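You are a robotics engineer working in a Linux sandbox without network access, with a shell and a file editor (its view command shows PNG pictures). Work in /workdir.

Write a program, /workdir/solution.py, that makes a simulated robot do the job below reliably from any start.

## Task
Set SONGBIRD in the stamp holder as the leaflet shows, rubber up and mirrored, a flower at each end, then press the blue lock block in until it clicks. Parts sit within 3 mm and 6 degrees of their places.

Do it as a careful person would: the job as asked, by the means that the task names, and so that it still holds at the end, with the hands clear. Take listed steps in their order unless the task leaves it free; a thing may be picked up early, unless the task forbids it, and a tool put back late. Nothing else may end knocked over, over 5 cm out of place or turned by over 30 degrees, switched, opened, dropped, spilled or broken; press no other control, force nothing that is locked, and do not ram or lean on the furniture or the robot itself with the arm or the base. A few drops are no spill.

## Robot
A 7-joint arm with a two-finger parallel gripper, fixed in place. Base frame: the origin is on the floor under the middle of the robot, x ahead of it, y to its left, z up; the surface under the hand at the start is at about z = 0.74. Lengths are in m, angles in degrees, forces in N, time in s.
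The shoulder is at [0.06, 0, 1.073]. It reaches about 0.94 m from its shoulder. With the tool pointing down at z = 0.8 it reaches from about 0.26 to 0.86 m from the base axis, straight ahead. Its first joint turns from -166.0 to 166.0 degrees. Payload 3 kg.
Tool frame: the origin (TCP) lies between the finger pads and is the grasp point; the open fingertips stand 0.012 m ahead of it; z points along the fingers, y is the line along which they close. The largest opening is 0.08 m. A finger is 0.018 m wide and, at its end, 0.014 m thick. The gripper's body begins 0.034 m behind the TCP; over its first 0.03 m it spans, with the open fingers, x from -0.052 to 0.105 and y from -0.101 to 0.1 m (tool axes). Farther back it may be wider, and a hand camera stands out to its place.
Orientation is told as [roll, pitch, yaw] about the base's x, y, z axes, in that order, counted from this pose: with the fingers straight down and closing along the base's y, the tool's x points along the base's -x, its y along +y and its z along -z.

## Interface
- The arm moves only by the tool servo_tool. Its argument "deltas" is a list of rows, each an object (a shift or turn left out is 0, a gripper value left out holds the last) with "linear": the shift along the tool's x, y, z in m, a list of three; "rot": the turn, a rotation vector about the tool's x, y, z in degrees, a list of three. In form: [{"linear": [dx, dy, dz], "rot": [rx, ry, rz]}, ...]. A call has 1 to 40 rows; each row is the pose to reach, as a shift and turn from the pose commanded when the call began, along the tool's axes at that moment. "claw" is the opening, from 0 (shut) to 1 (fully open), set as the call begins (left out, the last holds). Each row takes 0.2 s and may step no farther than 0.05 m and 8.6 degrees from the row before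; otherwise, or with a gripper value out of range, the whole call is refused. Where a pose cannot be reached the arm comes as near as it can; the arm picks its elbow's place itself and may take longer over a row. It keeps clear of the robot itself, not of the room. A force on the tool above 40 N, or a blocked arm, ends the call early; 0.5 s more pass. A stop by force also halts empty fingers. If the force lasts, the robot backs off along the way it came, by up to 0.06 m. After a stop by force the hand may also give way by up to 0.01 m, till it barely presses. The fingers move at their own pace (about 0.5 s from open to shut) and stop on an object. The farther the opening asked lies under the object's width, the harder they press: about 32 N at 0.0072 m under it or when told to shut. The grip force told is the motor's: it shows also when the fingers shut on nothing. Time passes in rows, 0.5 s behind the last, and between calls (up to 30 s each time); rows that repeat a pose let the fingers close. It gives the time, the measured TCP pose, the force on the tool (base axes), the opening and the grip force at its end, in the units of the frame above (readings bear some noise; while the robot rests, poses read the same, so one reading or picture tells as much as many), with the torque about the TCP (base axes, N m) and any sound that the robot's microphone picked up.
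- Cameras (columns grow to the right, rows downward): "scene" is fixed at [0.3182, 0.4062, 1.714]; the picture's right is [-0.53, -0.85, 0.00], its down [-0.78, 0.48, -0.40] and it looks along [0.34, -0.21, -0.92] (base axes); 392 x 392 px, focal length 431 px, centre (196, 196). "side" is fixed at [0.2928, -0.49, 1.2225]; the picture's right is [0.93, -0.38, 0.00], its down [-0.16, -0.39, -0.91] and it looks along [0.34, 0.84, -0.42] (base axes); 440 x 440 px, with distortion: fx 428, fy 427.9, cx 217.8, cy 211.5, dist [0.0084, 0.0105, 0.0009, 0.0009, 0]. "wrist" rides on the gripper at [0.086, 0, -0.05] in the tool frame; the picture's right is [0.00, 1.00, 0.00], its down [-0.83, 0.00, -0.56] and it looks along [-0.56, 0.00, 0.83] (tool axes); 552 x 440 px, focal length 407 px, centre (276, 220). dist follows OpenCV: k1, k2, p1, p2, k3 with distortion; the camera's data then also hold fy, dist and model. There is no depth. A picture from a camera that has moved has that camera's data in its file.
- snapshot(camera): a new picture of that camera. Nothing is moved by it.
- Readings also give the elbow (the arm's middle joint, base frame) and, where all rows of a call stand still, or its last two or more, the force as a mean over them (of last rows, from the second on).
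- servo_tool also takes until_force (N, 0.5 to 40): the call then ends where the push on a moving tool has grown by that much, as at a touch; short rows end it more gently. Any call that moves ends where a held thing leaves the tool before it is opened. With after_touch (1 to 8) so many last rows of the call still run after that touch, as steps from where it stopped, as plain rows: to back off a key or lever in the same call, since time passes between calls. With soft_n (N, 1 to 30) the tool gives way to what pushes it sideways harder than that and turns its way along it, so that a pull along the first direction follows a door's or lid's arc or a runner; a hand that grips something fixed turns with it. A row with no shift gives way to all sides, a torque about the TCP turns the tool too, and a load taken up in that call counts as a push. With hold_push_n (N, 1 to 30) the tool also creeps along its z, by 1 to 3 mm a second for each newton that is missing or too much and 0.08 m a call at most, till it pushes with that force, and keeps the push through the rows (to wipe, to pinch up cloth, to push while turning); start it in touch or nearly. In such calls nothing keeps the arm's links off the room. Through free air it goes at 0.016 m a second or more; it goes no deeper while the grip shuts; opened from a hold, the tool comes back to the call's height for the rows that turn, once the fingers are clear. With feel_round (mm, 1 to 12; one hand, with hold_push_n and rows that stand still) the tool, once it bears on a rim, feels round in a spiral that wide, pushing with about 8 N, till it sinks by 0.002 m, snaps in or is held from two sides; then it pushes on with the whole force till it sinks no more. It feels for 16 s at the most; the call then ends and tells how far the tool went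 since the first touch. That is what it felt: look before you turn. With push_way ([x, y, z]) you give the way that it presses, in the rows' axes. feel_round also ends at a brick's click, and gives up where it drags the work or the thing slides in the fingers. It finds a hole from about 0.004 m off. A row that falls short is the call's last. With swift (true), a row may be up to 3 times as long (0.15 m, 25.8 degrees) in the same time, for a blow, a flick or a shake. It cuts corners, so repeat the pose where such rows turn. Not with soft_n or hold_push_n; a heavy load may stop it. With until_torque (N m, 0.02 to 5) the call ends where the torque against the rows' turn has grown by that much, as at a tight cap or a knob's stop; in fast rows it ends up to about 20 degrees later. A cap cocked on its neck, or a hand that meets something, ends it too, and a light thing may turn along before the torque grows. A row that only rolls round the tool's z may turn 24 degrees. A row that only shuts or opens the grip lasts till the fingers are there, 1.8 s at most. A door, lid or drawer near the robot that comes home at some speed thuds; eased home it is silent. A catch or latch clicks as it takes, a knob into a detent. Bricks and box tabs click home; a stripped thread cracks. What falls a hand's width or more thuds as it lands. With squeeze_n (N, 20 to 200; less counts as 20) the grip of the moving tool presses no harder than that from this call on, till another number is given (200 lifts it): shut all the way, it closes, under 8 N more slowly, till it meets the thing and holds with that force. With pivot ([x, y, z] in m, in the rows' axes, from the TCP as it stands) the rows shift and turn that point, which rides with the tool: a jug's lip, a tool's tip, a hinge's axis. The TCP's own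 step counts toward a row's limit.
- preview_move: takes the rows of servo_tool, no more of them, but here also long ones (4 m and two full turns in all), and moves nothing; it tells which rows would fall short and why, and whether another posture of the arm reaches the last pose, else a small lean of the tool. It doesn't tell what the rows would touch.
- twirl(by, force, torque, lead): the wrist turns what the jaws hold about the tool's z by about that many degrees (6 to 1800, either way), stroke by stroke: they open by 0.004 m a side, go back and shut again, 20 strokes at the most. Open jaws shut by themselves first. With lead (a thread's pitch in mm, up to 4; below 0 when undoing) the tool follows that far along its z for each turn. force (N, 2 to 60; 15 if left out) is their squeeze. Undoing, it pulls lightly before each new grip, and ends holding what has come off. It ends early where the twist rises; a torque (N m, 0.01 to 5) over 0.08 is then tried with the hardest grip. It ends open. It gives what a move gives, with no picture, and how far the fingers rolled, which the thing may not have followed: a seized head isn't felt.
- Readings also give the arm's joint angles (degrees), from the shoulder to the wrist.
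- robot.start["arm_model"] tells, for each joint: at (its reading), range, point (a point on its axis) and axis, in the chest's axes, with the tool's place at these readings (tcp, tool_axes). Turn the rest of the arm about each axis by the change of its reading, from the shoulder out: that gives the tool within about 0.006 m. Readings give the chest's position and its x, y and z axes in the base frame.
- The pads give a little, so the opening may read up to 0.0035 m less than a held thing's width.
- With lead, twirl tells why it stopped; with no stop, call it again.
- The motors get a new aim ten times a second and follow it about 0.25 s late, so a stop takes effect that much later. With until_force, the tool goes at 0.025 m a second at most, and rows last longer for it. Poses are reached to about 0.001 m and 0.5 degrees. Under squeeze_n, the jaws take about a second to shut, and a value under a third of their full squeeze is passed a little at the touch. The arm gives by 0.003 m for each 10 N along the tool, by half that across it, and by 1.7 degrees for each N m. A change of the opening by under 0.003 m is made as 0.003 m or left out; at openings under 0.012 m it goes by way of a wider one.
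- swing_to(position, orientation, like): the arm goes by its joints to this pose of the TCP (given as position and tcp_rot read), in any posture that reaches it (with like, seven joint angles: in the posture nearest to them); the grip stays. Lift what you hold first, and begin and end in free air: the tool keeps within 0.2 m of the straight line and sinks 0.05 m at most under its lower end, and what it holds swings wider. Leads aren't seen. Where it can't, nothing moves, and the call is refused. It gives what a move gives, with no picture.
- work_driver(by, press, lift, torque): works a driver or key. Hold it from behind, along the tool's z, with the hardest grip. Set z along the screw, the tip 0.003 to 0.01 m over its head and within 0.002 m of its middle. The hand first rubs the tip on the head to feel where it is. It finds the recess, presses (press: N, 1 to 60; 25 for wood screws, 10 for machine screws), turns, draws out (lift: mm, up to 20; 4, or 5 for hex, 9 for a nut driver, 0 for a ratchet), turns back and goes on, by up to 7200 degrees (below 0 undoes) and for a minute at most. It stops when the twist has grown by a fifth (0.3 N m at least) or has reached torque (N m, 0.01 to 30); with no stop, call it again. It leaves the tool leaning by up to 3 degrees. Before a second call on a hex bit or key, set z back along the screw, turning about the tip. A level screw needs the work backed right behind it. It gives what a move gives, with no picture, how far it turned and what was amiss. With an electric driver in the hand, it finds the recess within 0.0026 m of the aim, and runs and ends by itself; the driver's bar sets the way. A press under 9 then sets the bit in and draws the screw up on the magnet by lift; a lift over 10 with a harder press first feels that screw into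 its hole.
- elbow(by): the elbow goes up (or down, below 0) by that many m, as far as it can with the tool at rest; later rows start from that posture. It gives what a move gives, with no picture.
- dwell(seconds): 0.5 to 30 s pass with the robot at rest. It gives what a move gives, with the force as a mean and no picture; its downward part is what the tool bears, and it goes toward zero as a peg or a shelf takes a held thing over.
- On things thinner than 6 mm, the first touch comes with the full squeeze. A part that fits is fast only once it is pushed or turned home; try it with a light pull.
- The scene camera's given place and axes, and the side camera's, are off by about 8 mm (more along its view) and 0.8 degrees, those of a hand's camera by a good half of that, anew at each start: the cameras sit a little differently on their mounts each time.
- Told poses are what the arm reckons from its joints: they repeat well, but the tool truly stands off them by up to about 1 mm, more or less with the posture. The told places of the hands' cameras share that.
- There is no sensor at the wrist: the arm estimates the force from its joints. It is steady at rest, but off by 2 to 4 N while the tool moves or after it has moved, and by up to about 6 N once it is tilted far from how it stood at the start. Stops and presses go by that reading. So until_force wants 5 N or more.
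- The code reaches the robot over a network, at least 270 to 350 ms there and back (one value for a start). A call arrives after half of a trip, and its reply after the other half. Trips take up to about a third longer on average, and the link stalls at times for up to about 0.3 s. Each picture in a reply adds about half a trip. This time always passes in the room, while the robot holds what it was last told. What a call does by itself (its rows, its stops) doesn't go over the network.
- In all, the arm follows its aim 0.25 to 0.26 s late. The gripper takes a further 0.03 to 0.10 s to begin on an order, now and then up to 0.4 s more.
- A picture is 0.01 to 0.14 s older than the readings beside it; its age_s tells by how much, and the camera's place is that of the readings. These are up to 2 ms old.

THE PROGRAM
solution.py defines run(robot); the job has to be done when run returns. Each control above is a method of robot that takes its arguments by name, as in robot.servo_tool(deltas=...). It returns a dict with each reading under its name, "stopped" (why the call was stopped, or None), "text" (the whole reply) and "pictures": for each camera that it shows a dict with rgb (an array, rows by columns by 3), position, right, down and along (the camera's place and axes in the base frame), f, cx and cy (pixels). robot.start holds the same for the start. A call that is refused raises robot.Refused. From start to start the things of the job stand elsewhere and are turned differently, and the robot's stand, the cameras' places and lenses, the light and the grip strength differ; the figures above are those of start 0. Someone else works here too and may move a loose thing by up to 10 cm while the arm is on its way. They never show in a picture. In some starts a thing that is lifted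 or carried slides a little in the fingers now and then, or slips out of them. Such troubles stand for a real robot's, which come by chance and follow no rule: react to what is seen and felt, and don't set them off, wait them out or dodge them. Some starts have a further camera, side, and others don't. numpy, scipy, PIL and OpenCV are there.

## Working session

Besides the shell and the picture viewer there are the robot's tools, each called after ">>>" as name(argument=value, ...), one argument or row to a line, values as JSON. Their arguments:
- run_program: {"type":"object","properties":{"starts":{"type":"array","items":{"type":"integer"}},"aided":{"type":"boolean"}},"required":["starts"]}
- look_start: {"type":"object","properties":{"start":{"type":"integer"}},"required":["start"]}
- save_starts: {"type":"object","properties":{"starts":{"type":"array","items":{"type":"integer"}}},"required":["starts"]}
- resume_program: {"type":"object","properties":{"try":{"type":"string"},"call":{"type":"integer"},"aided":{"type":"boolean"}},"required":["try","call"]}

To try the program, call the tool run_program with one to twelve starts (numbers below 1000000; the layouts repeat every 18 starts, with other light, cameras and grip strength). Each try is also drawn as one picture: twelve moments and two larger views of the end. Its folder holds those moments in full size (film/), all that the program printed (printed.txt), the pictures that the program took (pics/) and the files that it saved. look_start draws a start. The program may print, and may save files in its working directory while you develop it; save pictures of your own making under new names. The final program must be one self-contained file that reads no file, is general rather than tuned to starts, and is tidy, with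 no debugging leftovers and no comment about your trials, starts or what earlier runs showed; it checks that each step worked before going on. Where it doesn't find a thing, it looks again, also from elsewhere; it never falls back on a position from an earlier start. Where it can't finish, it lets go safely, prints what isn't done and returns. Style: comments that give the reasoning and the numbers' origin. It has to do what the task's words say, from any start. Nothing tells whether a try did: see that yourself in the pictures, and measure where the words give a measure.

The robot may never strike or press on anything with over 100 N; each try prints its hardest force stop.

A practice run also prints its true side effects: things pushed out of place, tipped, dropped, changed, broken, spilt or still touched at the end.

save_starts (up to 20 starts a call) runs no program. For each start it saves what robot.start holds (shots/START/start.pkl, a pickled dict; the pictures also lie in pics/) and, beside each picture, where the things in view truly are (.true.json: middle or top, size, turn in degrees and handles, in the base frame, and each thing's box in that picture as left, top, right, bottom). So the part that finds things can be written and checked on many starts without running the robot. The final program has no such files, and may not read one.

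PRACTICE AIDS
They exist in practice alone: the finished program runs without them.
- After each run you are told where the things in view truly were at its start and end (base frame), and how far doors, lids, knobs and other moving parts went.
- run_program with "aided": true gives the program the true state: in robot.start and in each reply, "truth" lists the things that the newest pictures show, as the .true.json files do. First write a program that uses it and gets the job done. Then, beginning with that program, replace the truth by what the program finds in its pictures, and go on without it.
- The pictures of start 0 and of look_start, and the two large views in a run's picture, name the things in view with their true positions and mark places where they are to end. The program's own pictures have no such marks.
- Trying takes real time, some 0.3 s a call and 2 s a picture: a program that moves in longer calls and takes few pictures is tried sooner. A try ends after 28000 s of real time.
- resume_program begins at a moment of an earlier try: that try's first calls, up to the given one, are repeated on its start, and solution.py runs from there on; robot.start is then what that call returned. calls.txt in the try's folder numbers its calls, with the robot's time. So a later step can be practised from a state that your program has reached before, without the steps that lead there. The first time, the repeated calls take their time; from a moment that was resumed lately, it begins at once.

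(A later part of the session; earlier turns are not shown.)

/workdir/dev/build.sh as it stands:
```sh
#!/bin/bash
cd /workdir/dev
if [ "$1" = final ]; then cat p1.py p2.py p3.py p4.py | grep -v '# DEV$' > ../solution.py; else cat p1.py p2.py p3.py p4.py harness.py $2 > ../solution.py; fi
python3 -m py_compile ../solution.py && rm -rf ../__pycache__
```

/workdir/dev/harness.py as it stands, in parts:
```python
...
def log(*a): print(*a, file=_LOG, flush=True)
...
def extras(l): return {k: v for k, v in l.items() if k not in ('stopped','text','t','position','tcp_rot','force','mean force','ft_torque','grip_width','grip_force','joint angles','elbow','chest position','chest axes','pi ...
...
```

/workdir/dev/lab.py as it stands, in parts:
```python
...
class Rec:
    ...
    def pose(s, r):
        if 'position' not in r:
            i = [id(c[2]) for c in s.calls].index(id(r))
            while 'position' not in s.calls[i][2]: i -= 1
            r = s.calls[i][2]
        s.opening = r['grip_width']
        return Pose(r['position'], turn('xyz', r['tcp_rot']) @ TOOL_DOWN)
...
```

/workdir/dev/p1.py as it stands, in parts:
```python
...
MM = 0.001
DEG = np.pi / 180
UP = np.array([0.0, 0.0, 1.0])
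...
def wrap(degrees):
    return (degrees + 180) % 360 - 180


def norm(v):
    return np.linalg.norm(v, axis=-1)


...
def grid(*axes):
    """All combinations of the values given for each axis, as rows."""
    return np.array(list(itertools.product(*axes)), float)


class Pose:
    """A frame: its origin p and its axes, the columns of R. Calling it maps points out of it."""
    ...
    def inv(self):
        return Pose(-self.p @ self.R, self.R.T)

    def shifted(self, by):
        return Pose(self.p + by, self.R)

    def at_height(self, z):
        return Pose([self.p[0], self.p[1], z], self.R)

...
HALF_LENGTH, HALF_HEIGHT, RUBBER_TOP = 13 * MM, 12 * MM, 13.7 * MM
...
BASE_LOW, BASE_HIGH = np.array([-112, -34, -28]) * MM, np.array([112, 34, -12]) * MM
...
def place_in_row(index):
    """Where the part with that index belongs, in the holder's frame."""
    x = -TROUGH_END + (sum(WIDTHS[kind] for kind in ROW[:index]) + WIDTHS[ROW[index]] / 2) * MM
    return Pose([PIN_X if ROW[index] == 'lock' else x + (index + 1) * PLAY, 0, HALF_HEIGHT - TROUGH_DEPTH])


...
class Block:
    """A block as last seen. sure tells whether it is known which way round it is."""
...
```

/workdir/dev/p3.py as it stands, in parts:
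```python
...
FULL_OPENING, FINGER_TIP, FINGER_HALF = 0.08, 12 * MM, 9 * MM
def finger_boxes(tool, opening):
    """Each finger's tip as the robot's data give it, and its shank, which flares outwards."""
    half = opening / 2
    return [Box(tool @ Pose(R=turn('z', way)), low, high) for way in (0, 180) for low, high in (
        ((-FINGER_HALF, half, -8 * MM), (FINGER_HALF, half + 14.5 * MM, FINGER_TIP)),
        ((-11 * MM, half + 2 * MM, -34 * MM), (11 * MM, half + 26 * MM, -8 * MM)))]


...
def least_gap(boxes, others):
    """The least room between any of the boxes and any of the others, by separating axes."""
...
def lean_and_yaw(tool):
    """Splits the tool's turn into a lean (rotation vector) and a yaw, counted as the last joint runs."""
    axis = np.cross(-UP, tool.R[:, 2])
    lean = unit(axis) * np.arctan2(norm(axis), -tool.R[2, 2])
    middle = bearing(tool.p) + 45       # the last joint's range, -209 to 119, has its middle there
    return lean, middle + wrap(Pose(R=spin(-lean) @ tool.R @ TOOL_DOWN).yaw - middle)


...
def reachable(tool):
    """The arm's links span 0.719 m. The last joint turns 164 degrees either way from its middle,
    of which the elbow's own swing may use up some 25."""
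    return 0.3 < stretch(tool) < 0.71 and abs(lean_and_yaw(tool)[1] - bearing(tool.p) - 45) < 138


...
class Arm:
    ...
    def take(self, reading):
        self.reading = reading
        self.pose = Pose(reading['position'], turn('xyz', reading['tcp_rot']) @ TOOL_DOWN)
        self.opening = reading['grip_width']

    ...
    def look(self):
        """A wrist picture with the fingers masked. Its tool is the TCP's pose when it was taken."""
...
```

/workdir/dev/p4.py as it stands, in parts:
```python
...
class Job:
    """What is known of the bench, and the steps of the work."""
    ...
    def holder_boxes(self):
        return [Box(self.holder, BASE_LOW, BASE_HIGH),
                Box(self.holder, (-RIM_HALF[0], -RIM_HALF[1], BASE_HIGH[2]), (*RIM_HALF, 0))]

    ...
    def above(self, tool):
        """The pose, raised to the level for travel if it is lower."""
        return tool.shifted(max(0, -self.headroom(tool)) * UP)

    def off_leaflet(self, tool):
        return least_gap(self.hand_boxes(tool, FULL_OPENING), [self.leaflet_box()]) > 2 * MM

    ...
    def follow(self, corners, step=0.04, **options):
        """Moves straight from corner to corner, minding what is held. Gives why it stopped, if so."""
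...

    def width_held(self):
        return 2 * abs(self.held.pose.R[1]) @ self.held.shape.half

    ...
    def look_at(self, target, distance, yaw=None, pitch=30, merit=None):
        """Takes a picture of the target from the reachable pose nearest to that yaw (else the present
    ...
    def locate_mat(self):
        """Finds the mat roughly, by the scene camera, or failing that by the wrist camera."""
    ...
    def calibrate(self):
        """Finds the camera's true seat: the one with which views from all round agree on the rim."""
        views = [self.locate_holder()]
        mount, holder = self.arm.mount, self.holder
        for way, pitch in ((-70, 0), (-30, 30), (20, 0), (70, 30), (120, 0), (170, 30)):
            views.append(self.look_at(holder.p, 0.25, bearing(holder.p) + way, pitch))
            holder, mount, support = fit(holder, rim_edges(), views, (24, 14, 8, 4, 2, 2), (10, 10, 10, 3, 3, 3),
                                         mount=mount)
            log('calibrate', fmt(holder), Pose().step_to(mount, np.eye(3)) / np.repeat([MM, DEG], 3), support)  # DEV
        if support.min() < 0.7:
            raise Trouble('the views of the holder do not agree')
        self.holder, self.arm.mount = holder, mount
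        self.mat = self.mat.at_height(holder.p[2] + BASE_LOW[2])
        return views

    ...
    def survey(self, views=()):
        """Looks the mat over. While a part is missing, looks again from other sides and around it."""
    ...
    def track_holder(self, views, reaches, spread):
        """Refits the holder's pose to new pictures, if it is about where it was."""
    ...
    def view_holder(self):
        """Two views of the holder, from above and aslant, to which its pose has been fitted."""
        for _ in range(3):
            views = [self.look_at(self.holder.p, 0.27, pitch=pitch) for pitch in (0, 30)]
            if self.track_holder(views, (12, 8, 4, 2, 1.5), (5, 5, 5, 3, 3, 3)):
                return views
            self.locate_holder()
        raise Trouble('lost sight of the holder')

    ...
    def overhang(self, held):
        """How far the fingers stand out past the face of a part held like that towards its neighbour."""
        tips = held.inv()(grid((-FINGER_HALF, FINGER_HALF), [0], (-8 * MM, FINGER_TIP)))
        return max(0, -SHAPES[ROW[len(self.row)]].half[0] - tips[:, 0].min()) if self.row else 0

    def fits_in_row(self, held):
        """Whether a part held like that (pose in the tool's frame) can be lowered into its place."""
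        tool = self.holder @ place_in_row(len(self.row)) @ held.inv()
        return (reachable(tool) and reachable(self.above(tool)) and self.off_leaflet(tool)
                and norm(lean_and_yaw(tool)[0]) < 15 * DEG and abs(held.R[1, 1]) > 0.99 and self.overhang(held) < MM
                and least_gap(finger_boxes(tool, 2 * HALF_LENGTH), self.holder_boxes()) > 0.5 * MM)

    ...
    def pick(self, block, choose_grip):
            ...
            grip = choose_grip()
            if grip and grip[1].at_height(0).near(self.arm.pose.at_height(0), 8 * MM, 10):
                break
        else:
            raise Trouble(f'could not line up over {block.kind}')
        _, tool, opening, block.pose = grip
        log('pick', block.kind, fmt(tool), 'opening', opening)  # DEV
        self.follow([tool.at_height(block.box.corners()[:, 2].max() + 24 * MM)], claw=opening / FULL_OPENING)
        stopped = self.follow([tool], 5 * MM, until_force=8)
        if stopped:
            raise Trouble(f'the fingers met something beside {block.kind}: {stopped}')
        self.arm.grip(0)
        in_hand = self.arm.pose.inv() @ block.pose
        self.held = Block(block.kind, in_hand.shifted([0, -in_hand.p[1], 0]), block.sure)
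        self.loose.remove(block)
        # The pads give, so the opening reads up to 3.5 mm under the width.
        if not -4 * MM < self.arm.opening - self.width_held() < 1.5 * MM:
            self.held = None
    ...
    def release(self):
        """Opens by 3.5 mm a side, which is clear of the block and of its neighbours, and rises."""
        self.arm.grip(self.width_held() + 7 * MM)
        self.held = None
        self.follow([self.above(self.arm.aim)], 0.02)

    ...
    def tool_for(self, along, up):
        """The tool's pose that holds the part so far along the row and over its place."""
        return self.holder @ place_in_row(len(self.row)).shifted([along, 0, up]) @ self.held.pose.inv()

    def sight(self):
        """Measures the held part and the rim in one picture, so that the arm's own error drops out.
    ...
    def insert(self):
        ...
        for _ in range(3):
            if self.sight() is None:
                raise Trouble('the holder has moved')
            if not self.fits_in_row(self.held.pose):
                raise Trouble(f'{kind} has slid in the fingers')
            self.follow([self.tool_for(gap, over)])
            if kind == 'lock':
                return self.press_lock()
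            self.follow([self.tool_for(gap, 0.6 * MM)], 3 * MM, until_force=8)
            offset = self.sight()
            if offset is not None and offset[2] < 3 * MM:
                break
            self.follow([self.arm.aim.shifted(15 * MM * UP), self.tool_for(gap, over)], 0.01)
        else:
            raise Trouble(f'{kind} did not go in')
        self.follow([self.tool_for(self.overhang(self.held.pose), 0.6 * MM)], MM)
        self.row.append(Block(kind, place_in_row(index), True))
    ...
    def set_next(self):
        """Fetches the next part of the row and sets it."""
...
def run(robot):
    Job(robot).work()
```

```bash
cd /workdir; ls runs v | head -80; cat runs/008_start0/printed.txt | head -20; grep -v '^   look' runs/008_start0/log.txt | cut -c1-170 | tail -22; python3 - <<'EOF'
import pickle, cv2
s,c=pickle.load(open('/workdir/runs/008_start0/calls.pkl','rb'))
for i,(n,k,r) in enumerate(c):
    if k.get('hold_push_n')==30: print(r['text'])
s,c=pickle.load(open('/workdir/runs/007_start0/calls.pkl','rb'))
import numpy as np
ims=[cv2.resize(c[n-1][2]['pictures']['wrist']['rgb'][160:360,180:380,::-1],None,fx=4,fy=4,interpolation=cv2.INTER_CUBIC) for n in (593,595)]
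cv2.imwrite('/workdir/v/a.png',np.hstack(ims))
EOF
```

```text
runs:
002_start2
003_start0
004_start10
004_start15
004_start16
005_start17
005_start9
006_start17
007_start0
007_start17
008_start0

v:
a.png
holder_end.png
holder_lock.png
holder_lock2.png
holder_top.png
leaf1.png
leaf2.png
left.png
left2.png
lock.png
m.png
right.png
s0_scene.png
s0_side.png
s0_wrist.png
scenes_a.png
scenes_b.png
sides_a.png
truths.txt
wrists_a.png
8 [0.4858, 0.203, 0.8007] [-1.8, -0.5, 6.9] [-2.17, -0.32, 6.68] None {'stops so far': '1, the hardest at 40 N'}
  tip [81.97  1.98 16.72] 5.413265284092046
14 [0.4859, 0.2031, 0.8004] [-6.2, -1.4, 16.4] [-4.44, -1.17, 13.78] None {'stops so far': '1, the hardest at 40 N'}
  tip [81.66  2.49 16.23] 6.784243859211422
20 [0.486, 0.2032, 0.8004] [-6.8, -1.4, 19.2] [-6.64, -1.66, 19.54] None {'stops so far': '1, the hardest at 40 N'}
  tip [81.62  2.52 16.19] 7.056517605203425
25 [0.4859, 0.2034, 0.8003] [-6.4, -2.5, 24.2] [-6.45, -2.65, 24.19] None {'stops so far': '1, the hardest at 40 N'}
  tip [81.65  2.41 16.09] 7.173730173385427
30 [0.4861, 0.2035, 0.8002] [-9.8, -2.6, 30.8] [-9.4, -2.52, 29.74] None {'stops so far': '1, the hardest at 40 N'}
  tip [81.66  2.48 15.97] 7.411386090621178
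holder [ 0.06 -0.18  0.81  1.4   0.48  0.05] [1.] [533.7 270.8 778.1 y-125.7 t6.8]
holder [ 0.12 -0.03  0.12  0.22  0.16  0.06] [1.] [533.6 270.8 778.2 y-125.7 t7.1]
holder [-0.48 -0.14  0.47 -0.01  0.2  -0.02] [1.] [533.7 271.2 778.7 y-125.7 t7.2]
holder [-0.39  0.02  0.29  0.17  0.17  0.04] [1.] [533.9 271.5 779.0 y-125.6 t7.4]
   move [486.1 203.5 820.2 y-125.6 t177.9]  err [  0.1   -0.4  -10.4   -0.01   0.5   -0.09] t 938.1 F [-0.8, 1.2, 0.2] w 0.0 J [-35  32  54 139 -56  31  10]  {'stops so f
   move [486.2 203.1 826.6 y-125.7 t178.4]  err [ 0.2   0.1  -0.18  0.   -0.   -0.  ] t 939.3 F [-1.7, 1.4, 0.8] w 0.0 J [-38  30  57 140 -52  32   8]  {'stops so far': '
   move [506.0 226.3 974.7 y-125.7 t180.0]  err [ 1.28 -0.73  0.55  0.28  0.05 -0.09] t 941.4 F [-2.5, 2.8, 0.6] w 0.0 J [-63  23  92 133 -30  52  -6]  {'stops so far': '
   move [567.3 311.5 975.0 y-125.7 t150.0]  err [ 0.57 -0.63 -0.12  0.    0.   -0.16] t 943.7 F [0.3, 0.3, 1.3] w 0.0 J [ -4  45  54  84 -37 100   0]  {'stops so far': '1
holder [-1.7   0.31 -2.92 -3.13 -3.68  0.28] [1. 1.] [535.5 272.7 776.3 y-125.6 t2.8]
  row flower [ 0.77 -0.06  1.43  0.03 -0.92  0.02] [1.   0.97] 0.79
  row D [ 0.27  0.14  1.61  0.71  0.75 -0.5 ] [0.99 1.  ] 0.73
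  row R [ 0.02 -0.09  1.66  0.01  1.5  -0.39] [1. 1.] 0.69
  row I [ 0.06 -0.04  1.29  0.16  0.32 -0.35] [1. 1.] 0.59
  row B [-0.24 -0.02  1.27  0.15  0.77 -0.23] [1. 1.] 0.69
  row G [ 0.08 -0.03  1.26 -0.37  0.54 -0.4 ] [0.99 1.  ] 0.63
  row N [-0.39  0.13  1.19  0.07  0.91  0.07] [0.97 0.97] 0.69
  row O [-0.61  0.1   0.93 -0.04  0.65 -0.37] [0.98 1.  ] 0.67
  row S [-0.67  0.74  0.97  0.12 -0.03 -0.19] [1. 1.] 0.64
  row flower [-0.88  0.66  0.59 -0.01 -0.02  0.09] [0.97 1.  ] 0.72
  row lock [ 0.2  -0.13  3.12 -1.25 -0.64  0.36] [0.78 0.6 ] 0.79
scan 
cpu 0.346599984
t: 934.3
position: [0.4861, 0.2035, 0.8002]
tcp_rot: [-1.4, -1.5, 54.4]
force: [-9.8, -2.6, 30.8]
mean force: [-9.4, -2.52, 29.74]
ft_torque: [-0.12, -0.26, 0.07]
grip_width: 0.0
grip_force: 22.4
joint angles: [-33.2, 33.7, 51.3, 138.1, -58.7, 30.6, 12.3]
elbow: [0.2779, -0.066, 1.307]
joints allow a turn about the tool's z of: [190.0, -230.0]
chest position: [-0.0008, -0.0004, 1.0729]
chest axes: [[1.0, 0.0, 0.0007], [0.0, 1.0, 0.0003], [-0.0007, -0.0003, 1.0]]
stops so far: 1, the hardest at 40 N
```

View /workdir/v/a.png

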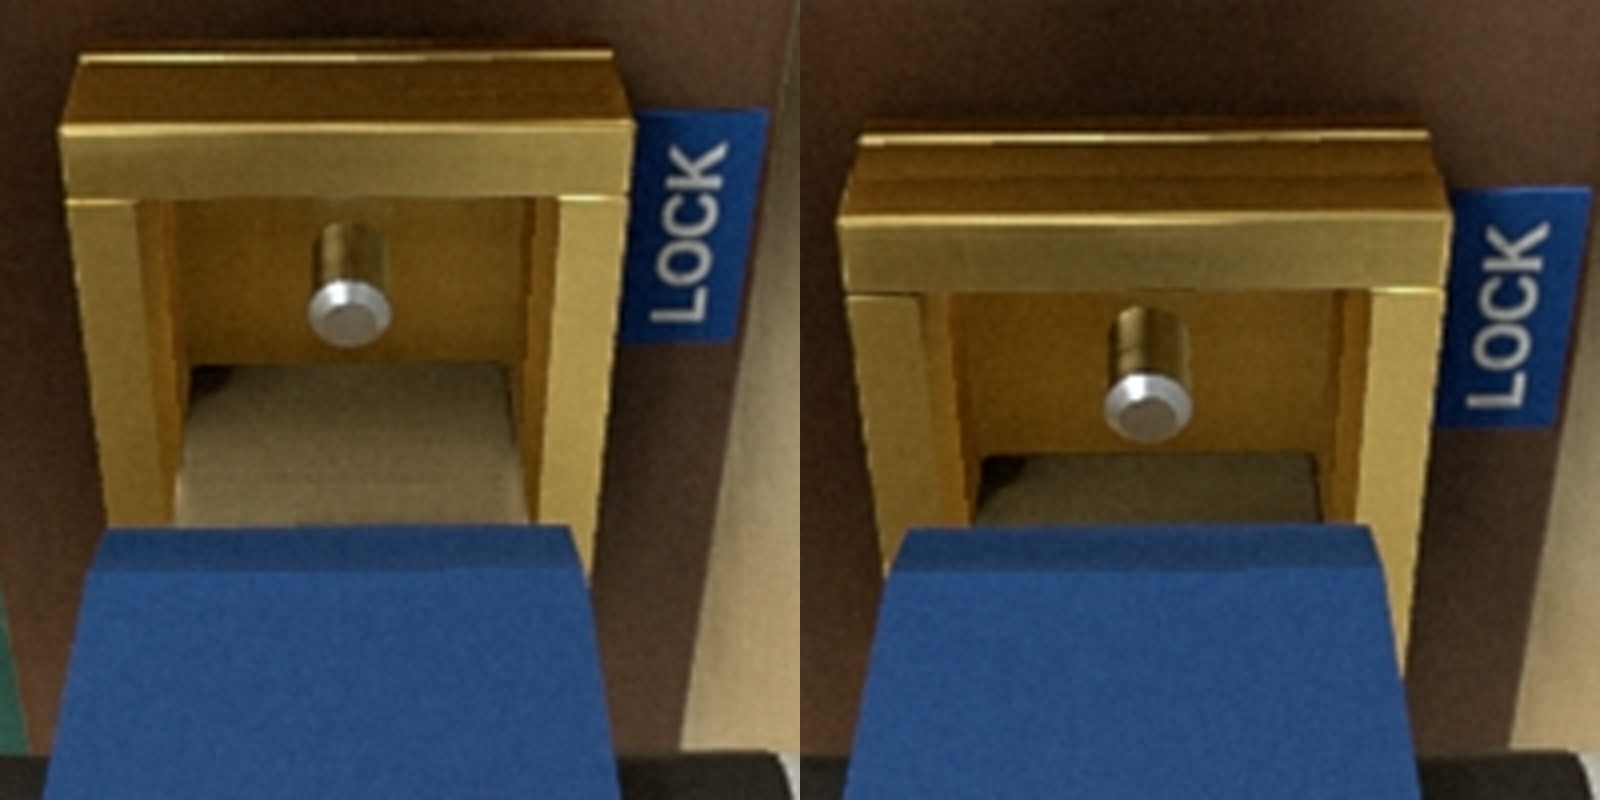

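View /workdir/v/leaf1.png

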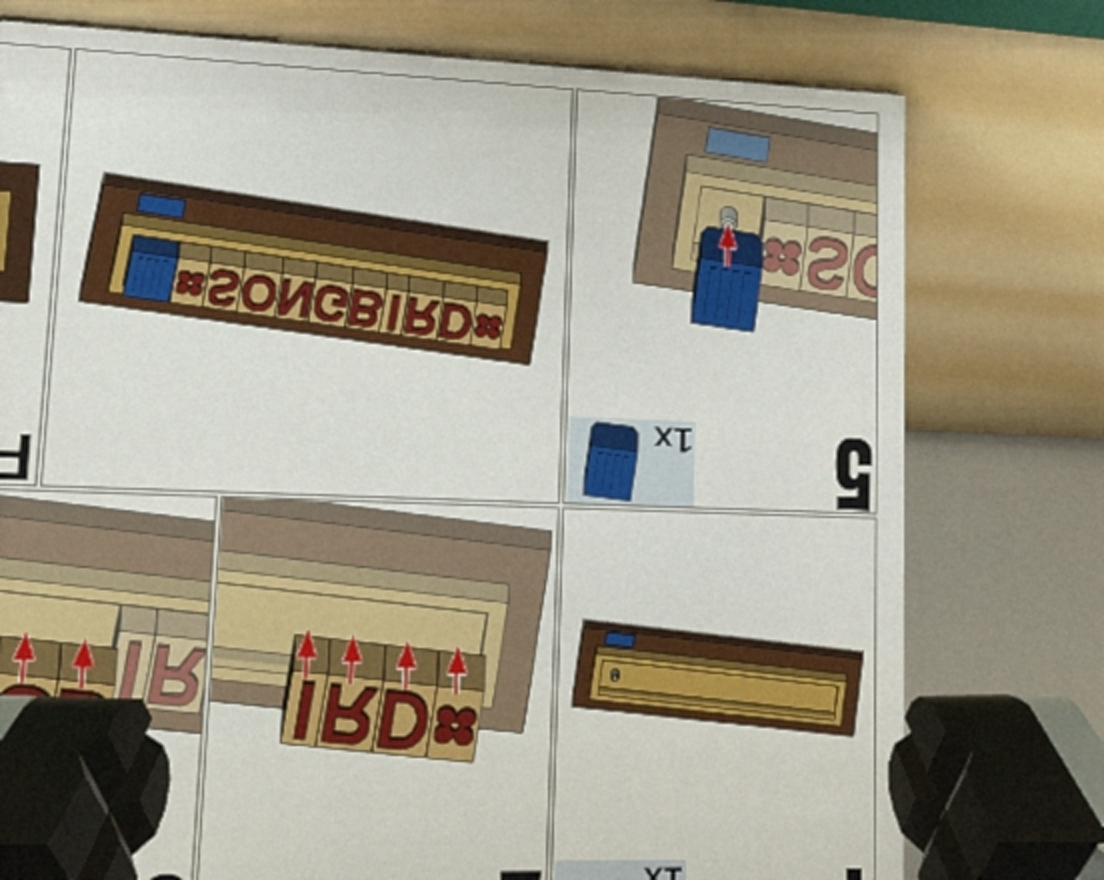

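View /workdir/v/leaf2.png

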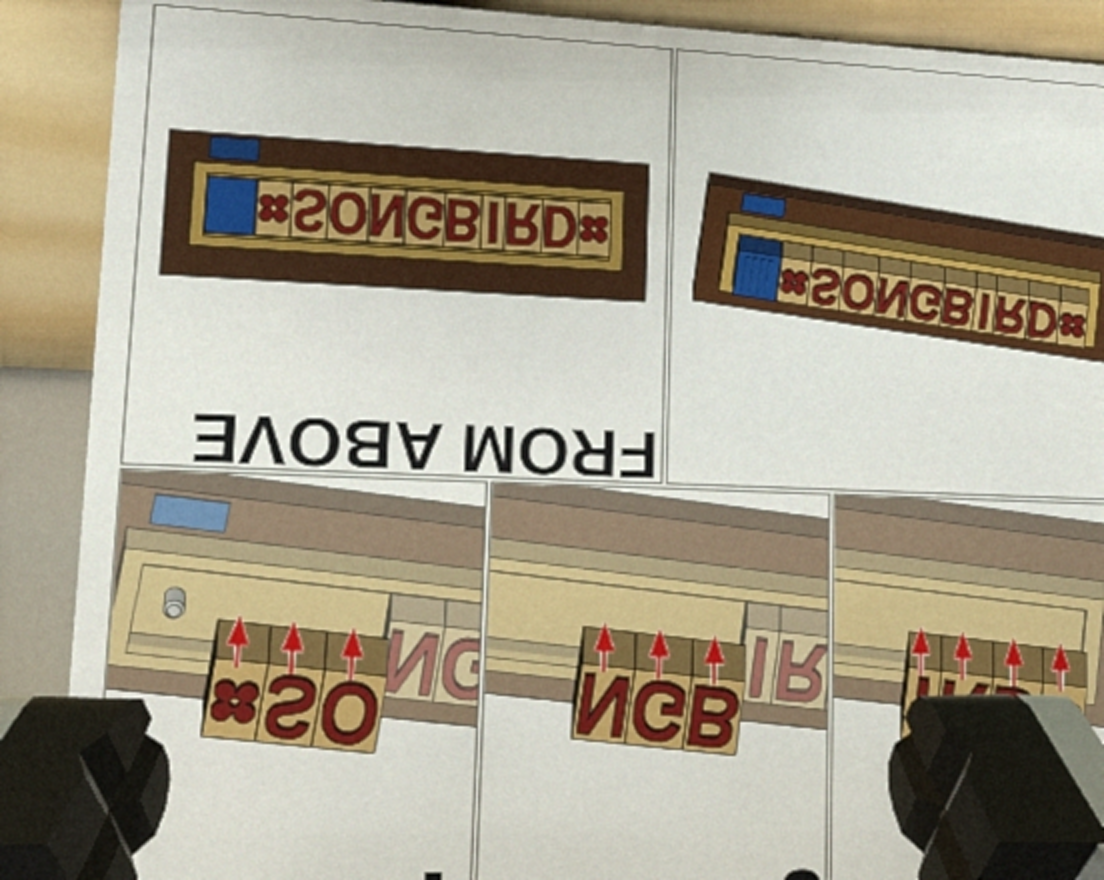

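```bash
cd /workdir; ls runs/008_start0 runs/008_start0/film; cat start0/pics/000_scene.json | head -c 1500; ls shots/0 shots/0/pics; python3 -c "
import json,glob
for f in glob.glob('/workdir/shots/0/**/*scene*.true.json', recursive=True):
    for t in json.load(open(f)) if isinstance(json.load(open(f)),list) else [json.load(open(f))]:
        print(str(t)[:600])
" | grep -i 'holder\|lock block\|board' | head -5
```

```text
runs/008_start0:
calls.pkl
calls.txt
film
film.png
log.txt
pics
printed.txt
solution.py
states.pkl

runs/008_start0/film:
00_0s.png
01_51s.png
02_77s.png
03_114s.png
04_167s.png
05_236s.png
06_294s.png
07_407s.png
08_565s.png
09_736s.png
10_820s.png
11_944s.png
{"position": [0.3182, 0.4062, 1.714], "right": [-0.5283, -0.8491, 0.0], "down": [-0.7796, 0.485, -0.3961], "along": [0.3363, -0.2093, -0.9182], "f": 431.3, "cx": 196.0, "cy": 196.0, "age_s": 0.026}shots/0:
pics
start.pkl

shots/0/pics:
000_scene.json
000_scene.png
000_scene.true.json
000_side.json
000_side.png
000_side.true.json
000_wrist.json
000_wrist.png
000_wrist.true.json
{'time_s': 0.0, 'things': [{'name': 'brass stamp holder', 'centre': [0.534, 0.271, 0.762], 'size': [0.224, 0.068, 0.028], 'yaw': -125.0, 'tilt': 2, 'foot_top_z': [0.745, 0.779], 'box': [144, 242, 243, 277]}, {'name': 'flower block', 'centre': [0.632, 0.567, 0.762], 'size': [0.015, 0.026, 0.026], 'yaw': 100.0, 'tilt': 0, 'foot_top_z': [0.749, 0.775], 'box': [49, 285, 64, 300]}, {'name': 'letter d block', 'centre': [0.75, 0.419, 0.762], 'size': [0.017, 0.026, 0.026], 'yaw': 171.0, 'tilt': 0, 'foot_top_z': [0.749, 0.775], 'box': [85, 210, 100, 223]}, {'name': 'letter r block', 'centre': [0.624, 0
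```

```bash
cd /workdir/dev; python3 - <<'EOF'
import pickle
s,c=pickle.load(open('/workdir/runs/008_start0/calls.pkl','rb'))
for t in c[-1][2]['truth']:
    if 'block' in t['name'] or 'holder' in t['name']: print(t['name'], t['centre'], t.get('tilt'), t.get('foot_top_z'), [k for k in t if k not in ('name','centre','size','yaw','tilt','foot_top_z','box')])
EOF
python3 - <<'EOF'
p4 = open('/workdir/dev/p4.py').read()
# stereo pair across the holder; relaxed grip checks; gentle touch-downs
p4 = p4.replace('''        """Two views of the holder, from above and aslant, to which its pose has been fitted."""
        for _ in range(3):
            views = [self.look_at(self.holder.p, 0.27, pitch=pitch) for pitch in (0, 30)]
''', '''        """Two views of the holder, to which its pose has been fitted. They stand 15 degrees to either
        side of it: that gives the height of both long edges, and the parts hide neither."""
        for _ in range(3):
            sides = sorted(self.holder(grid([0], (-0.07, 0.07), [0])), key=lambda spot: norm(spot - self.arm.aim.p))
            views = [self.look_at(spot, 0.28) for spot in sides]
''')
p4 = p4.replace('''        tool = self.holder @ place_in_row(len(self.row)) @ held.inv()
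        return (reachable(tool) and reachable(self.above(tool)) and self.off_leaflet(tool)
                and norm(lean_and_yaw(tool)[0]) < 15 * DEG and abs(held.R[1, 1]) > 0.99 and self.overhang(held) < MM
                and least_gap(finger_boxes(tool, 2 * HALF_LENGTH), self.holder_boxes()) > 0.5 * MM)''', '''        tool = self.holder @ place_in_row(len(self.row)) @ held.inv()
        return (reachable(tool) and reachable(self.above(tool)) and self.off_leaflet(tool)
                and norm(lean_and_yaw(tool)[0]) < 15 * DEG and abs(held.R[1, 1]) > 0.99 and self.overhang(held) < 2.5 * MM
                and least_gap(finger_boxes(tool, 2 * HALF_LENGTH), self.holder_boxes()) > -MM)''')
p4 = p4.replace('''        self.mat = self.mat.at_height(holder.p[2] + BASE_LOW[2])
''', '''        if holder.tilt < 0.7:       # lying flat, it tells the mat's level
            self.mat = self.mat.at_height(holder.p[2] + BASE_LOW[2])
''')
p4 = p4.replace('''    def width_held(self):''', '''    def lower(self, tool):
        """Goes down to the pose, or till the force grows by 8 N. A stop takes 0.25 s, so the last
        4 mm, where a touch is due, are done at 4 mm a second. Gives why it stopped, if so."""
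        near = tool.shifted(4 * MM * UP)
        return self.follow([near], 3 * MM, until_force=8) or self.follow([tool], 0.8 * MM, until_force=8)

    def width_held(self):''')
p4 = p4.replace('''        self.follow([tool], 5 * MM, until_force=8)
        block = Block''', '''        self.lower(tool)
        block = Block''')
p4 = p4.replace("self.follow([self.tool_for(gap, 0.6 * MM)], 3 * MM, until_force=8)", "self.lower(self.tool_for(gap, 0.6 * MM))")
open('/workdir/dev/p4.py', 'w').write(p4)
EOF
cat > x2.py <<'EOF'
def _tz():
    return [(t['name'][:6], t['centre'], t.get('tilt'), t.get('foot_top_z')) for t in _TRUTH.get('now', []) if 'lock b' in t['name'] or 'holder' in t['name']]
def press_lock(self):
    self.follow([self.tool_for(0, 12 * MM)], 3 * MM, until_force=8)
    for up in (11, 10, 9, 8, 7, 6, 5, 4, 3, 2, 1, 0, -1, -2, -3):
        self.arm.run([self.tool_for(0, up * MM)] * 3)
        r = self.arm.reading
        h = self.holder
        off = self.sight(); self.holder = h
        print(up, r.get('mean force'), None if off is None else (off / MM).round(1), round(self.held.pose.p[2] / MM, 1), r['stopped'] or '', extras(r))
        log(_tz())
    self.row.append(Block('lock', place_in_row(10), True))
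    R = self.arm.aim.R
    self.release()
    top = Pose(self.holder(place_in_row(10).p + (HALF_HEIGHT + FINGER_TIP) * UP), R)
    self.follow([top.shifted(10 * MM * UP)], claw=0)
    self.follow([top.shifted(-6 * MM * UP)], 1 * MM, until_force=6)
    for f in (10, 20, 30):
        r = self.arm.robot.servo_tool(deltas=[{}] * 15, hold_push_n=f)
        self.arm.take(r); self.arm.aim = self.arm.pose
        view = self.arm.look()
        print(f, r.get('mean force'), r['stopped'], extras(r), 'tip', self.holder.inv()(view.tool([0, 0, FINGER_TIP])) / MM)
        log(_tz())
    self.follow([self.arm.aim.shifted(20 * MM * UP)], 2 * MM)
    self.follow([self.above(self.arm.aim)], 0.02)
Job.press_lock = press_lock
_pir = place_in_row
def _run(robot):
    global ROW, place_in_row
    j = Job(robot)
    j.locate_mat(); j.survey(j.calibrate())
    lockplace = _pir(10)
    ROW = ['lock']; place_in_row = lambda i: lockplace
    j.set_next()
    print(_tz())
EOF
./build.sh dev x2.py
```

```text
brass stamp holder [0.535, 0.272, 0.762] 2 [0.745, 0.779] []
flower block [0.498, 0.221, 0.778] 2 [0.764, 0.791] []
letter d block [0.574, 0.33, 0.78] 2 [0.767, 0.794] []
letter r block [0.564, 0.316, 0.78] 2 [0.767, 0.794] []
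letter i block [0.556, 0.304, 0.78] 2 [0.766, 0.793] []
letter b block [0.547, 0.292, 0.779] 2 [0.766, 0.793] []
letter g block [0.537, 0.277, 0.779] 2 [0.766, 0.793] []
letter n block [0.527, 0.263, 0.779] 2 [0.765, 0.792] []
letter o block [0.517, 0.249, 0.778] 2 [0.765, 0.792] []
letter s block [0.507, 0.234, 0.778] 2 [0.765, 0.792] []
flower block [0.583, 0.343, 0.781] 2 [0.767, 0.794] []
blue lock block [0.486, 0.205, 0.778] 2 [0.765, 0.791] []
letter a block [0.643, 0.495, 0.762] 0 [0.749, 0.775] []
letter e block [0.723, 0.06, 0.762] 0 [0.749, 0.775] []
letter t block [0.723, 0.6, 0.762] 0 [0.749, 0.775] []
```

>>> run_program(
  starts=[5],
  aided=true,
)

```text
start 5: the program ran to its end; ended at 117 s after 71 calls; force stops 0; side effects: stamp lock is still touched; picture: runs/009_start5/film.png
truly, at the start (base frame, m): brass stamp holder middle [0.45, 0.419, 0.763], turned -59.0 degrees; flower block middle [0.33, 0.677, 0.762], turned -118.0 degrees; letter d block middle [0.537, 0.583, 0.762], turned 95.0 degrees; letter r block middle [0.67, 0.31, 0.762], turned -46.0 degrees; letter i block middle [0.371, 0.69, 0.762], turned 1.0 degrees; letter b block middle [0.638, 0.41, 0.762], turned 55.0 degrees; letter g block middle [0.741, 0.338, 0.762], turned 76.0 degrees; letter n block middle [0.402, 0.619, 0.762], turned -20.0 degrees; letter o block middle [0.567, 0.438, 0.762], turned 137.0 degrees; letter s block middle [0.419, 0.674, 0.762], turned -49.0 degrees; flower block middle [0.713, 0.267, 0.762], turned -43.0 degrees; blue lock block middle [0.809, 0.321, 0.761], turned -138.0 degrees; letter a block middle [0.352, 0.628, 0.762], turned -45.0 degrees; letter t block middle [0.334, 0.759, 0.762], turned -49.0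 degrees
truly, at the end (base frame, m): brass stamp holder middle [0.451, 0.418, 0.763], turned -59.0 degrees; flower block middle [0.33, 0.677, 0.762], turned -118.0 degrees; letter d block middle [0.537, 0.583, 0.762], turned 95.0 degrees; letter r block middle [0.67, 0.31, 0.762], turned -46.0 degrees; letter i block middle [0.371, 0.69, 0.762], turned 1.0 degrees; letter b block middle [0.638, 0.41, 0.762], turned 56.0 degrees; letter g block middle [0.741, 0.338, 0.762], turned 76.0 degrees; letter n block middle [0.402, 0.619, 0.762], turned -20.0 degrees; letter o block middle [0.567, 0.438, 0.762], turned 137.0 degrees; letter s block middle [0.419, 0.674, 0.762], turned -49.0 degrees; flower block middle [0.713, 0.267, 0.762], turned -43.0 degrees; blue lock block middle [0.494, 0.347, 0.78], turned -59.0 degrees; word stamp project board middle [0.533, 0.49, 0.747], turned -45.0 degrees; letter e block middle [0.716, 0.377, 0.762], turned -44.0 degrees; letter a block middle [0.352, 0.628, 0.762], turned -45.0 degrees; word stamp leaflet middle [0.723, 0.681, 0.873], turned -45.0 degrees
11 [-0.07, 1.28, 1.1] [ 0.3  0.2 11.1] 12.8  
10 [0.06, 0.93, 0.99] [-0.6  0.3 10.1] 12.9  
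9 [0.11, 1.32, 0.96] [0.1 0.2 9. ] 13.0  
8 [-0.09, 1.66, 2.36] [-0.2  0.3  8.3] 13.1  
7 [-0.33, 1.36, 3.98] [-0.2  0.3  8.2] 13.1  
6 [-1.47, 2.32, 5.86] [-0.5  0.4  7.9] 13.1  
5 [-3.02, 1.58, 10.33] [-0.6  0.2  7.7] 13.1  
4 [-3.54, 1.39, 12.16] [-0.9  0.4  7.4] 13.1  
3 [-0.58, 2.98, 0.28] [-0.8  0.2  1.6] 11.3  {'heard': 'snap'}
ool(deltas=[
              ~~~~~~~~~~~~~~~~~~~~~^^^^^^^^^
        {'linear': step[:3].tolist(), 'rot': (step[3:] / DEG).tolist()} for step in steps], **options))
        ^^^^^^^^^^^^^^^^^^^^^^^^^^^^^^^^^^^^^^^^^^^^^^^^^^^^^^^^^^^^^^^^^^^^^^^^^^^^^^^^^^^^^^^^^^^^^^
  File "solution.py", line 1286, in g
    out = f(**k); _CALLS.append((n, k, out))
           ~~~~~~~~~~~~^^
Refused: row 1 steps farther than a row can; nothing moved
```

```bash
cd /workdir/runs/009_start5; tail -52 log.txt | head -32 | cut -c1-230; cd /workdir/dev; cat > x3.py <<'EOF'
def load_job(robot, folder, n):
    st = pickle.load(open(f'/workdir/runs/{folder}/states.pkl', 'rb'))[n]
    P = lambda p: p and Pose(*p); B = lambda b: b and Block(b[0], P(b[1]), b[2])
    r = robot.dwell(seconds=0.5); r['pictures'] = robot.snapshot(camera='wrist')['pictures']; robot.start = r
    j = Job(robot)
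    j.mat, j.holder, j.row, j.loose, j.held = P(st['mat']), P(st['holder']), [B(b) for b in st['row']], [B(b) for b in st['loose']], B(st['held'])
    j.arm.mount, j.arm.calibrated = P(st['mount']), True
    return j
def _tz():
    return [(t['name'][:6], t['centre'], t.get('tilt'), t.get('foot_top_z')) for t in _TRUTH.get('now', []) if 'lock b' in t['name'] or 'holder' in t['name']]
def _run(robot):
    j = load_job(robot, '007_start0', 595)
    j.sight()
    goal = j.tool_for(0, 0)
    j.follow([j.tool_for(0, 12 * MM)], 3 * MM, until_force=8)
    for up in (10, 8, 7, 6, 5, 4, 3, 2, 1, 0, -1, -2, -3, -4, -5):
        j.arm.run([goal.shifted(up * MM * UP)] * 3)
        r = j.arm.reading
        view = j.arm.look()
        j.track_holder([view], (10, 6, 3, 1.5, 1.5), (1, 1, 3, 2, 2, 1))
        off = (j.holder.inv() @ view.tool @ j.held.pose).p - place_in_row(10).p
        print(up, r.get('mean force'), (off / MM).round(1), round(j.holder.tilt, 1), r['stopped'] or '', r.get('heard', ''), _tz()[-1][1:])
EOF
./build.sh dev x3.py
```

```text
offset [-0.48  0.37  7.85]
[('brass ', [0.45, 0.419, 0.763], 0, [0.749, 0.777]), ('blue l', [0.494, 0.348, 0.788], 1, [0.775, 0.8])]
   move [493.0 347.6 796.6 y-58.8 t179.7]  err [-0.13  0.54  2.6   0.19  0.34  0.  ] t 111.6 F [-2.9, 1.6, 10.2] w 0.0251 J [ 36  28   2 125  -2  26 -82]  
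   look #66
held [-0.02  0.21  0.03 -0.01  0.    0.07] [0.75] [-0.5 0.0 13.1 y0.5 t179.5]
holder [ 0.23 -0.36 -0.23  0.    0.    0.15] [1.] [450.4 418.9 776.0 y-59.1 t0.2]
offset [-0.59  0.22  7.75]
[('brass ', [0.45, 0.419, 0.763], 0, [0.749, 0.777]), ('blue l', [0.494, 0.348, 0.788], 1, [0.775, 0.8])]
   move [493.2 347.6 795.6 y-58.7 t179.7]  err [-0.11  0.55  3.17  0.18  0.35 -0.07] t 113.7 F [-3.5, 1.4, 12.1] w 0.0251 J [ 36  28   2 125  -1  26 -82]  
   look #68
held [ 0.02 -0.1   0.01  0.    0.   -0.04] [0.75] [-0.5 -0.1 13.1 y0.5 t179.5]
holder [ 0.33 -0.34 -0.19  0.    0.    0.15] [1.] [450.5 418.8 776.1 y-59.1 t0.2]
offset [-0.9   0.4   7.44]
[('brass ', [0.451, 0.419, 0.763], 0, [0.749, 0.777]), ('blue l', [0.494, 0.348, 0.787], 1, [0.775, 0.8])]
   move [493.1 347.6 794.6 y-58.8 t179.7]  err [-0.32 -0.51 -3.44 -0.14 -0.08 -0.13] t 115.8 F [-0.7, 3.2, -0.6] w 0.0253 J [ 37  29   2 125  -2  25 -81]  {'heard': 'snap'}
   look #70
   searched [0.68] [0.85]
held [ 0.41 -0.07 -1.85  0.02 14.68 -0.06] [0.85] [-0.0 -0.1 11.3 y0.4 t165.1]
holder [ 1.53 -0.72 -0.06  0.    0.   -0.09] [1.] [450.8 417.6 776.2 y-59.3 t0.2]
offset [-0.76  0.17  1.61]
[('brass ', [0.451, 0.418, 0.763], 0, [0.749, 0.778]), ('blue l', [0.494, 0.347, 0.78], 1, [0.767, 0.792])]
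Traceback (most recent call last):
  File "solution.py", line 1293, in run
    try: _run(_Proxy(robot))
         ~~~~^^^^^^^^^^^^^^^
  File "solution.py", line 1331, in _run
    j.set_next()
    ~~~~~~~~~~^^
  File "solution.py", line 1230, in set_next
    self.insert()
    ~~~~~~~~~~~^^
  File "solution.py", line 1184, in insert
```

>>> resume_program(
  try="007_start0",
  call=595,
  aided=true,
)

```text
start 0: the program ran to its end; ended at 934 s after 34 calls; force stops 1, the hardest at 40 N; side effects: stamp lock is still touched; picture: runs/010_start0/film.png
truly, at the start (base frame, m): brass stamp holder middle [0.534, 0.271, 0.762], turned -125.0 degrees; flower block middle [0.632, 0.567, 0.762], turned 100.0 degrees; letter d block middle [0.75, 0.419, 0.762], turned 171.0 degrees; letter r block middle [0.624, 0.045, 0.762], turned -4.0 degrees; letter i block middle [0.682, 0.53, 0.762], turned 23.0 degrees; letter b block middle [0.796, 0.181, 0.762], turned 118.0 degrees; letter g block middle [0.804, 0.016, 0.762], turned -174.0 degrees; letter n block middle [0.662, 0.384, 0.762], turned -59.0 degrees; letter o block middle [0.643, 0.105, 0.762], turned -89.0 degrees; letter s block middle [0.69, 0.489, 0.762], turned -72.0 degrees; flower block middle [0.665, 0.021, 0.762], turned -79.0 degrees; blue lock block middle [0.684, -0.077, 0.761], turned -13.0 degrees; letter a block middle [0.643, 0.495, 0.762], turned -90.0 degrees; word stamp project board middle [0.673, 0.27, 0.747], turned -90.0 degrees
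truly, at the end (base frame, m): brass stamp holder middle [0.534, 0.272, 0.763], turned -125.0 degrees; flower block middle [0.496, 0.22, 0.776], turned 55.0 degrees; letter d block middle [0.571, 0.329, 0.785], turned -125.0 degrees; letter r block middle [0.561, 0.315, 0.784], turned -125.0 degrees; letter i block middle [0.553, 0.303, 0.783], turned -125.0 degrees; letter b block middle [0.545, 0.292, 0.782], turned -125.0 degrees; letter g block middle [0.535, 0.277, 0.781], turned -125.0 degrees; letter n block middle [0.525, 0.262, 0.779], turned -125.0 degrees; letter o block middle [0.515, 0.248, 0.778], turned -125.0 degrees; letter s block middle [0.505, 0.233, 0.777], turned -125.0 degrees; flower block middle [0.581, 0.343, 0.786], turned -125.0 degrees; blue lock block middle [0.485, 0.204, 0.775], turned 55.0 degrees; word stamp project board middle [0.673, 0.27, 0.747], turned -90.0 degrees; letter e block middle [0.723, 0.06, 0.762], turned -89.0 degrees; letter a block middle [0.643, 0.495, 0.762], turned -90.0 degrees
10 [-2.94, 0.77, 1.66] [-0.9 -0.3 10.1] 2.4   ([0.486, 0.205, 0.786], 2, [0.773, 0.799])
8 [-2.95, 1.03, 1.28] [0.1 0.5 7.9] 2.7   ([0.486, 0.203, 0.784], 2, [0.771, 0.797])
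7 [-2.39, 0.6, 1.87] [0.2 0.3 6.9] 2.9   ([0.486, 0.203, 0.783], 2, [0.77, 0.796])
6 [-2.55, -1.16, 2.2] [-0.2  0.3  5.8] 3.1   ([0.487, 0.204, 0.782], 2, [0.769, 0.795])
5 [0.46, -0.71, 2.67] [-0.2 -0.3  4.8] 3.3   ([0.486, 0.204, 0.781], 1, [0.768, 0.794])
4 [-0.03, -0.03, 2.33] [-0.1 -0.3  3.8] 3.5   ([0.486, 0.204, 0.78], 1, [0.767, 0.792])
3 [-1.35, 0.06, 2.9] [-0.  -0.2  2.7] 3.5   ([0.486, 0.204, 0.779], 2, [0.766, 0.792])
2 [-3.08, 1.0, 3.21] [-0.   0.3  1.8] 3.6   ([0.486, 0.204, 0.778], 1, [0.765, 0.791])
1 [-2.9, 0.76, 5.21] [-0.   0.3  1.8] 3.7   ([0.486, 0.204, 0.778], 2, [0.765, 0.791])
0 [-3.48, 0.43, 7.65] [-0.   0.4  1.7] 4.4   ([0.486, 0.204, 0.778], 2, [0.765, 0.79])
-1 [-3.92, 1.62, 8.12] [-0.2  0.6  2. ] 6.1   ([0.486, 0.204, 0.777], 1, [0.764, 0.789])
-2 [-5.56, 0.07, 10.99] [-0.5  0.7  2. ] 8.1   ([0.485, 0.204, 0.775], 1, [0.763, 0.788])
-3 [-6.22, -0.2, 13.61] [-0.5  0.7  2. ] 8.2   ([0.485, 0.204, 0.775], 1, [0.763, 0.788])
-4 [-7.57, -0.94, 19.06] [-0.5  0.7  1.9] 8.4   ([0.485, 0.204, 0.775], 2, [0.763, 0.788])
-5 [-8.92, -1.72, 24.7] [-0.5  0.6  1.7] 8.5   ([0.485, 0.204, 0.775], 2, [0.762, 0.788])
```

View /workdir/v/lock.png

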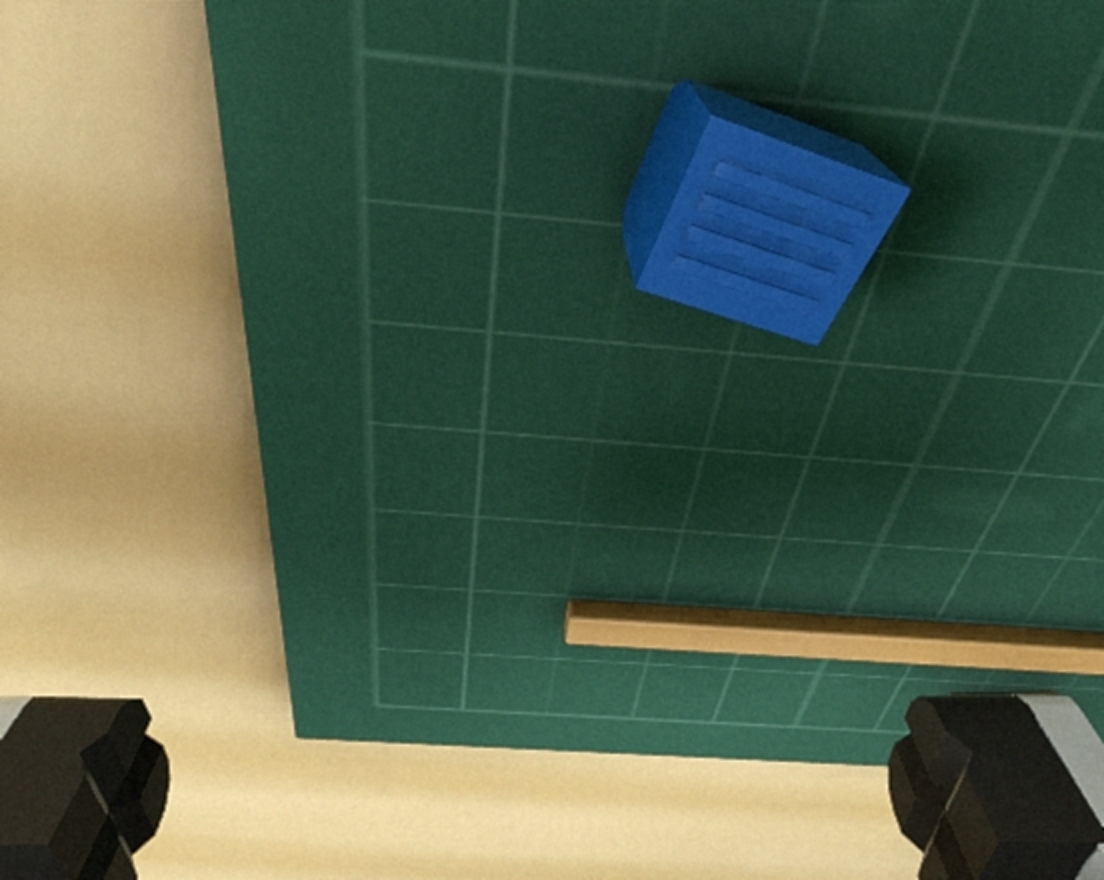

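```bash
cd /workdir/dev; cat > x2.py <<'EOF'
def _tz():
    return [(t['centre'], t['yaw'], t.get('tilt'), t.get('foot_top_z')) for t in _TRUTH.get('now', []) if 'lock b' in t['name']]
def press_lock(self):
    goal = self.tool_for(0, 0)
    self.follow([self.tool_for(0, 12 * MM)], 3 * MM, until_force=8)
    out = []
    for up in (9, 8, 7, 6, 5, 4, 3, 2, 1, 0, -1, -2, -3):
        self.arm.run([goal.shifted(up * MM * UP)] * 3)
        r = self.arm.reading
        out.append(f"{up}:{(self.arm.pose.p[2] - goal.p[2]) / MM:.1f}/{r['mean force'][2]:.0f}{r.get('heard', '')}")
    print(*out)
    self.arm.look(); print(_tz())
    self.row.append(Block('lock', place_in_row(10), True))
    self.release()
Job.press_lock = press_lock
_pir = place_in_row
_sg = Job.setting_grip
def _run(robot):
    global ROW, place_in_row, grid
    j = Job(robot)
    flip = robot.start['position'][0] != 0.3675
    j.locate_mat(); j.survey(j.calibrate())
    lockplace = _pir(10)
    ROW = ['lock']; place_in_row = lambda i: lockplace
    true = [t for t in robot.start['truth'] if 'lock b' in t['name']][0]['yaw']
    def sg(self, block, pose):
        global grid
        g = grid
        about = 0 if abs(wrap(pose.yaw - true - 180 * flip)) < 90 else 180
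        grid = lambda *a: g([about], *a[1:]) if len(a) == 3 and tuple(a[1]) == (0, 180) and tuple(a[2]) == (0, 2, 4) else g(*a)
        try: return _sg(self, block, pose)
        finally: grid = g
    Job.setting_grip = sg
    j.set_next()
    print('flip', flip, _tz())
EOF
./build.sh dev x2.py
```

```text
(no output)
```

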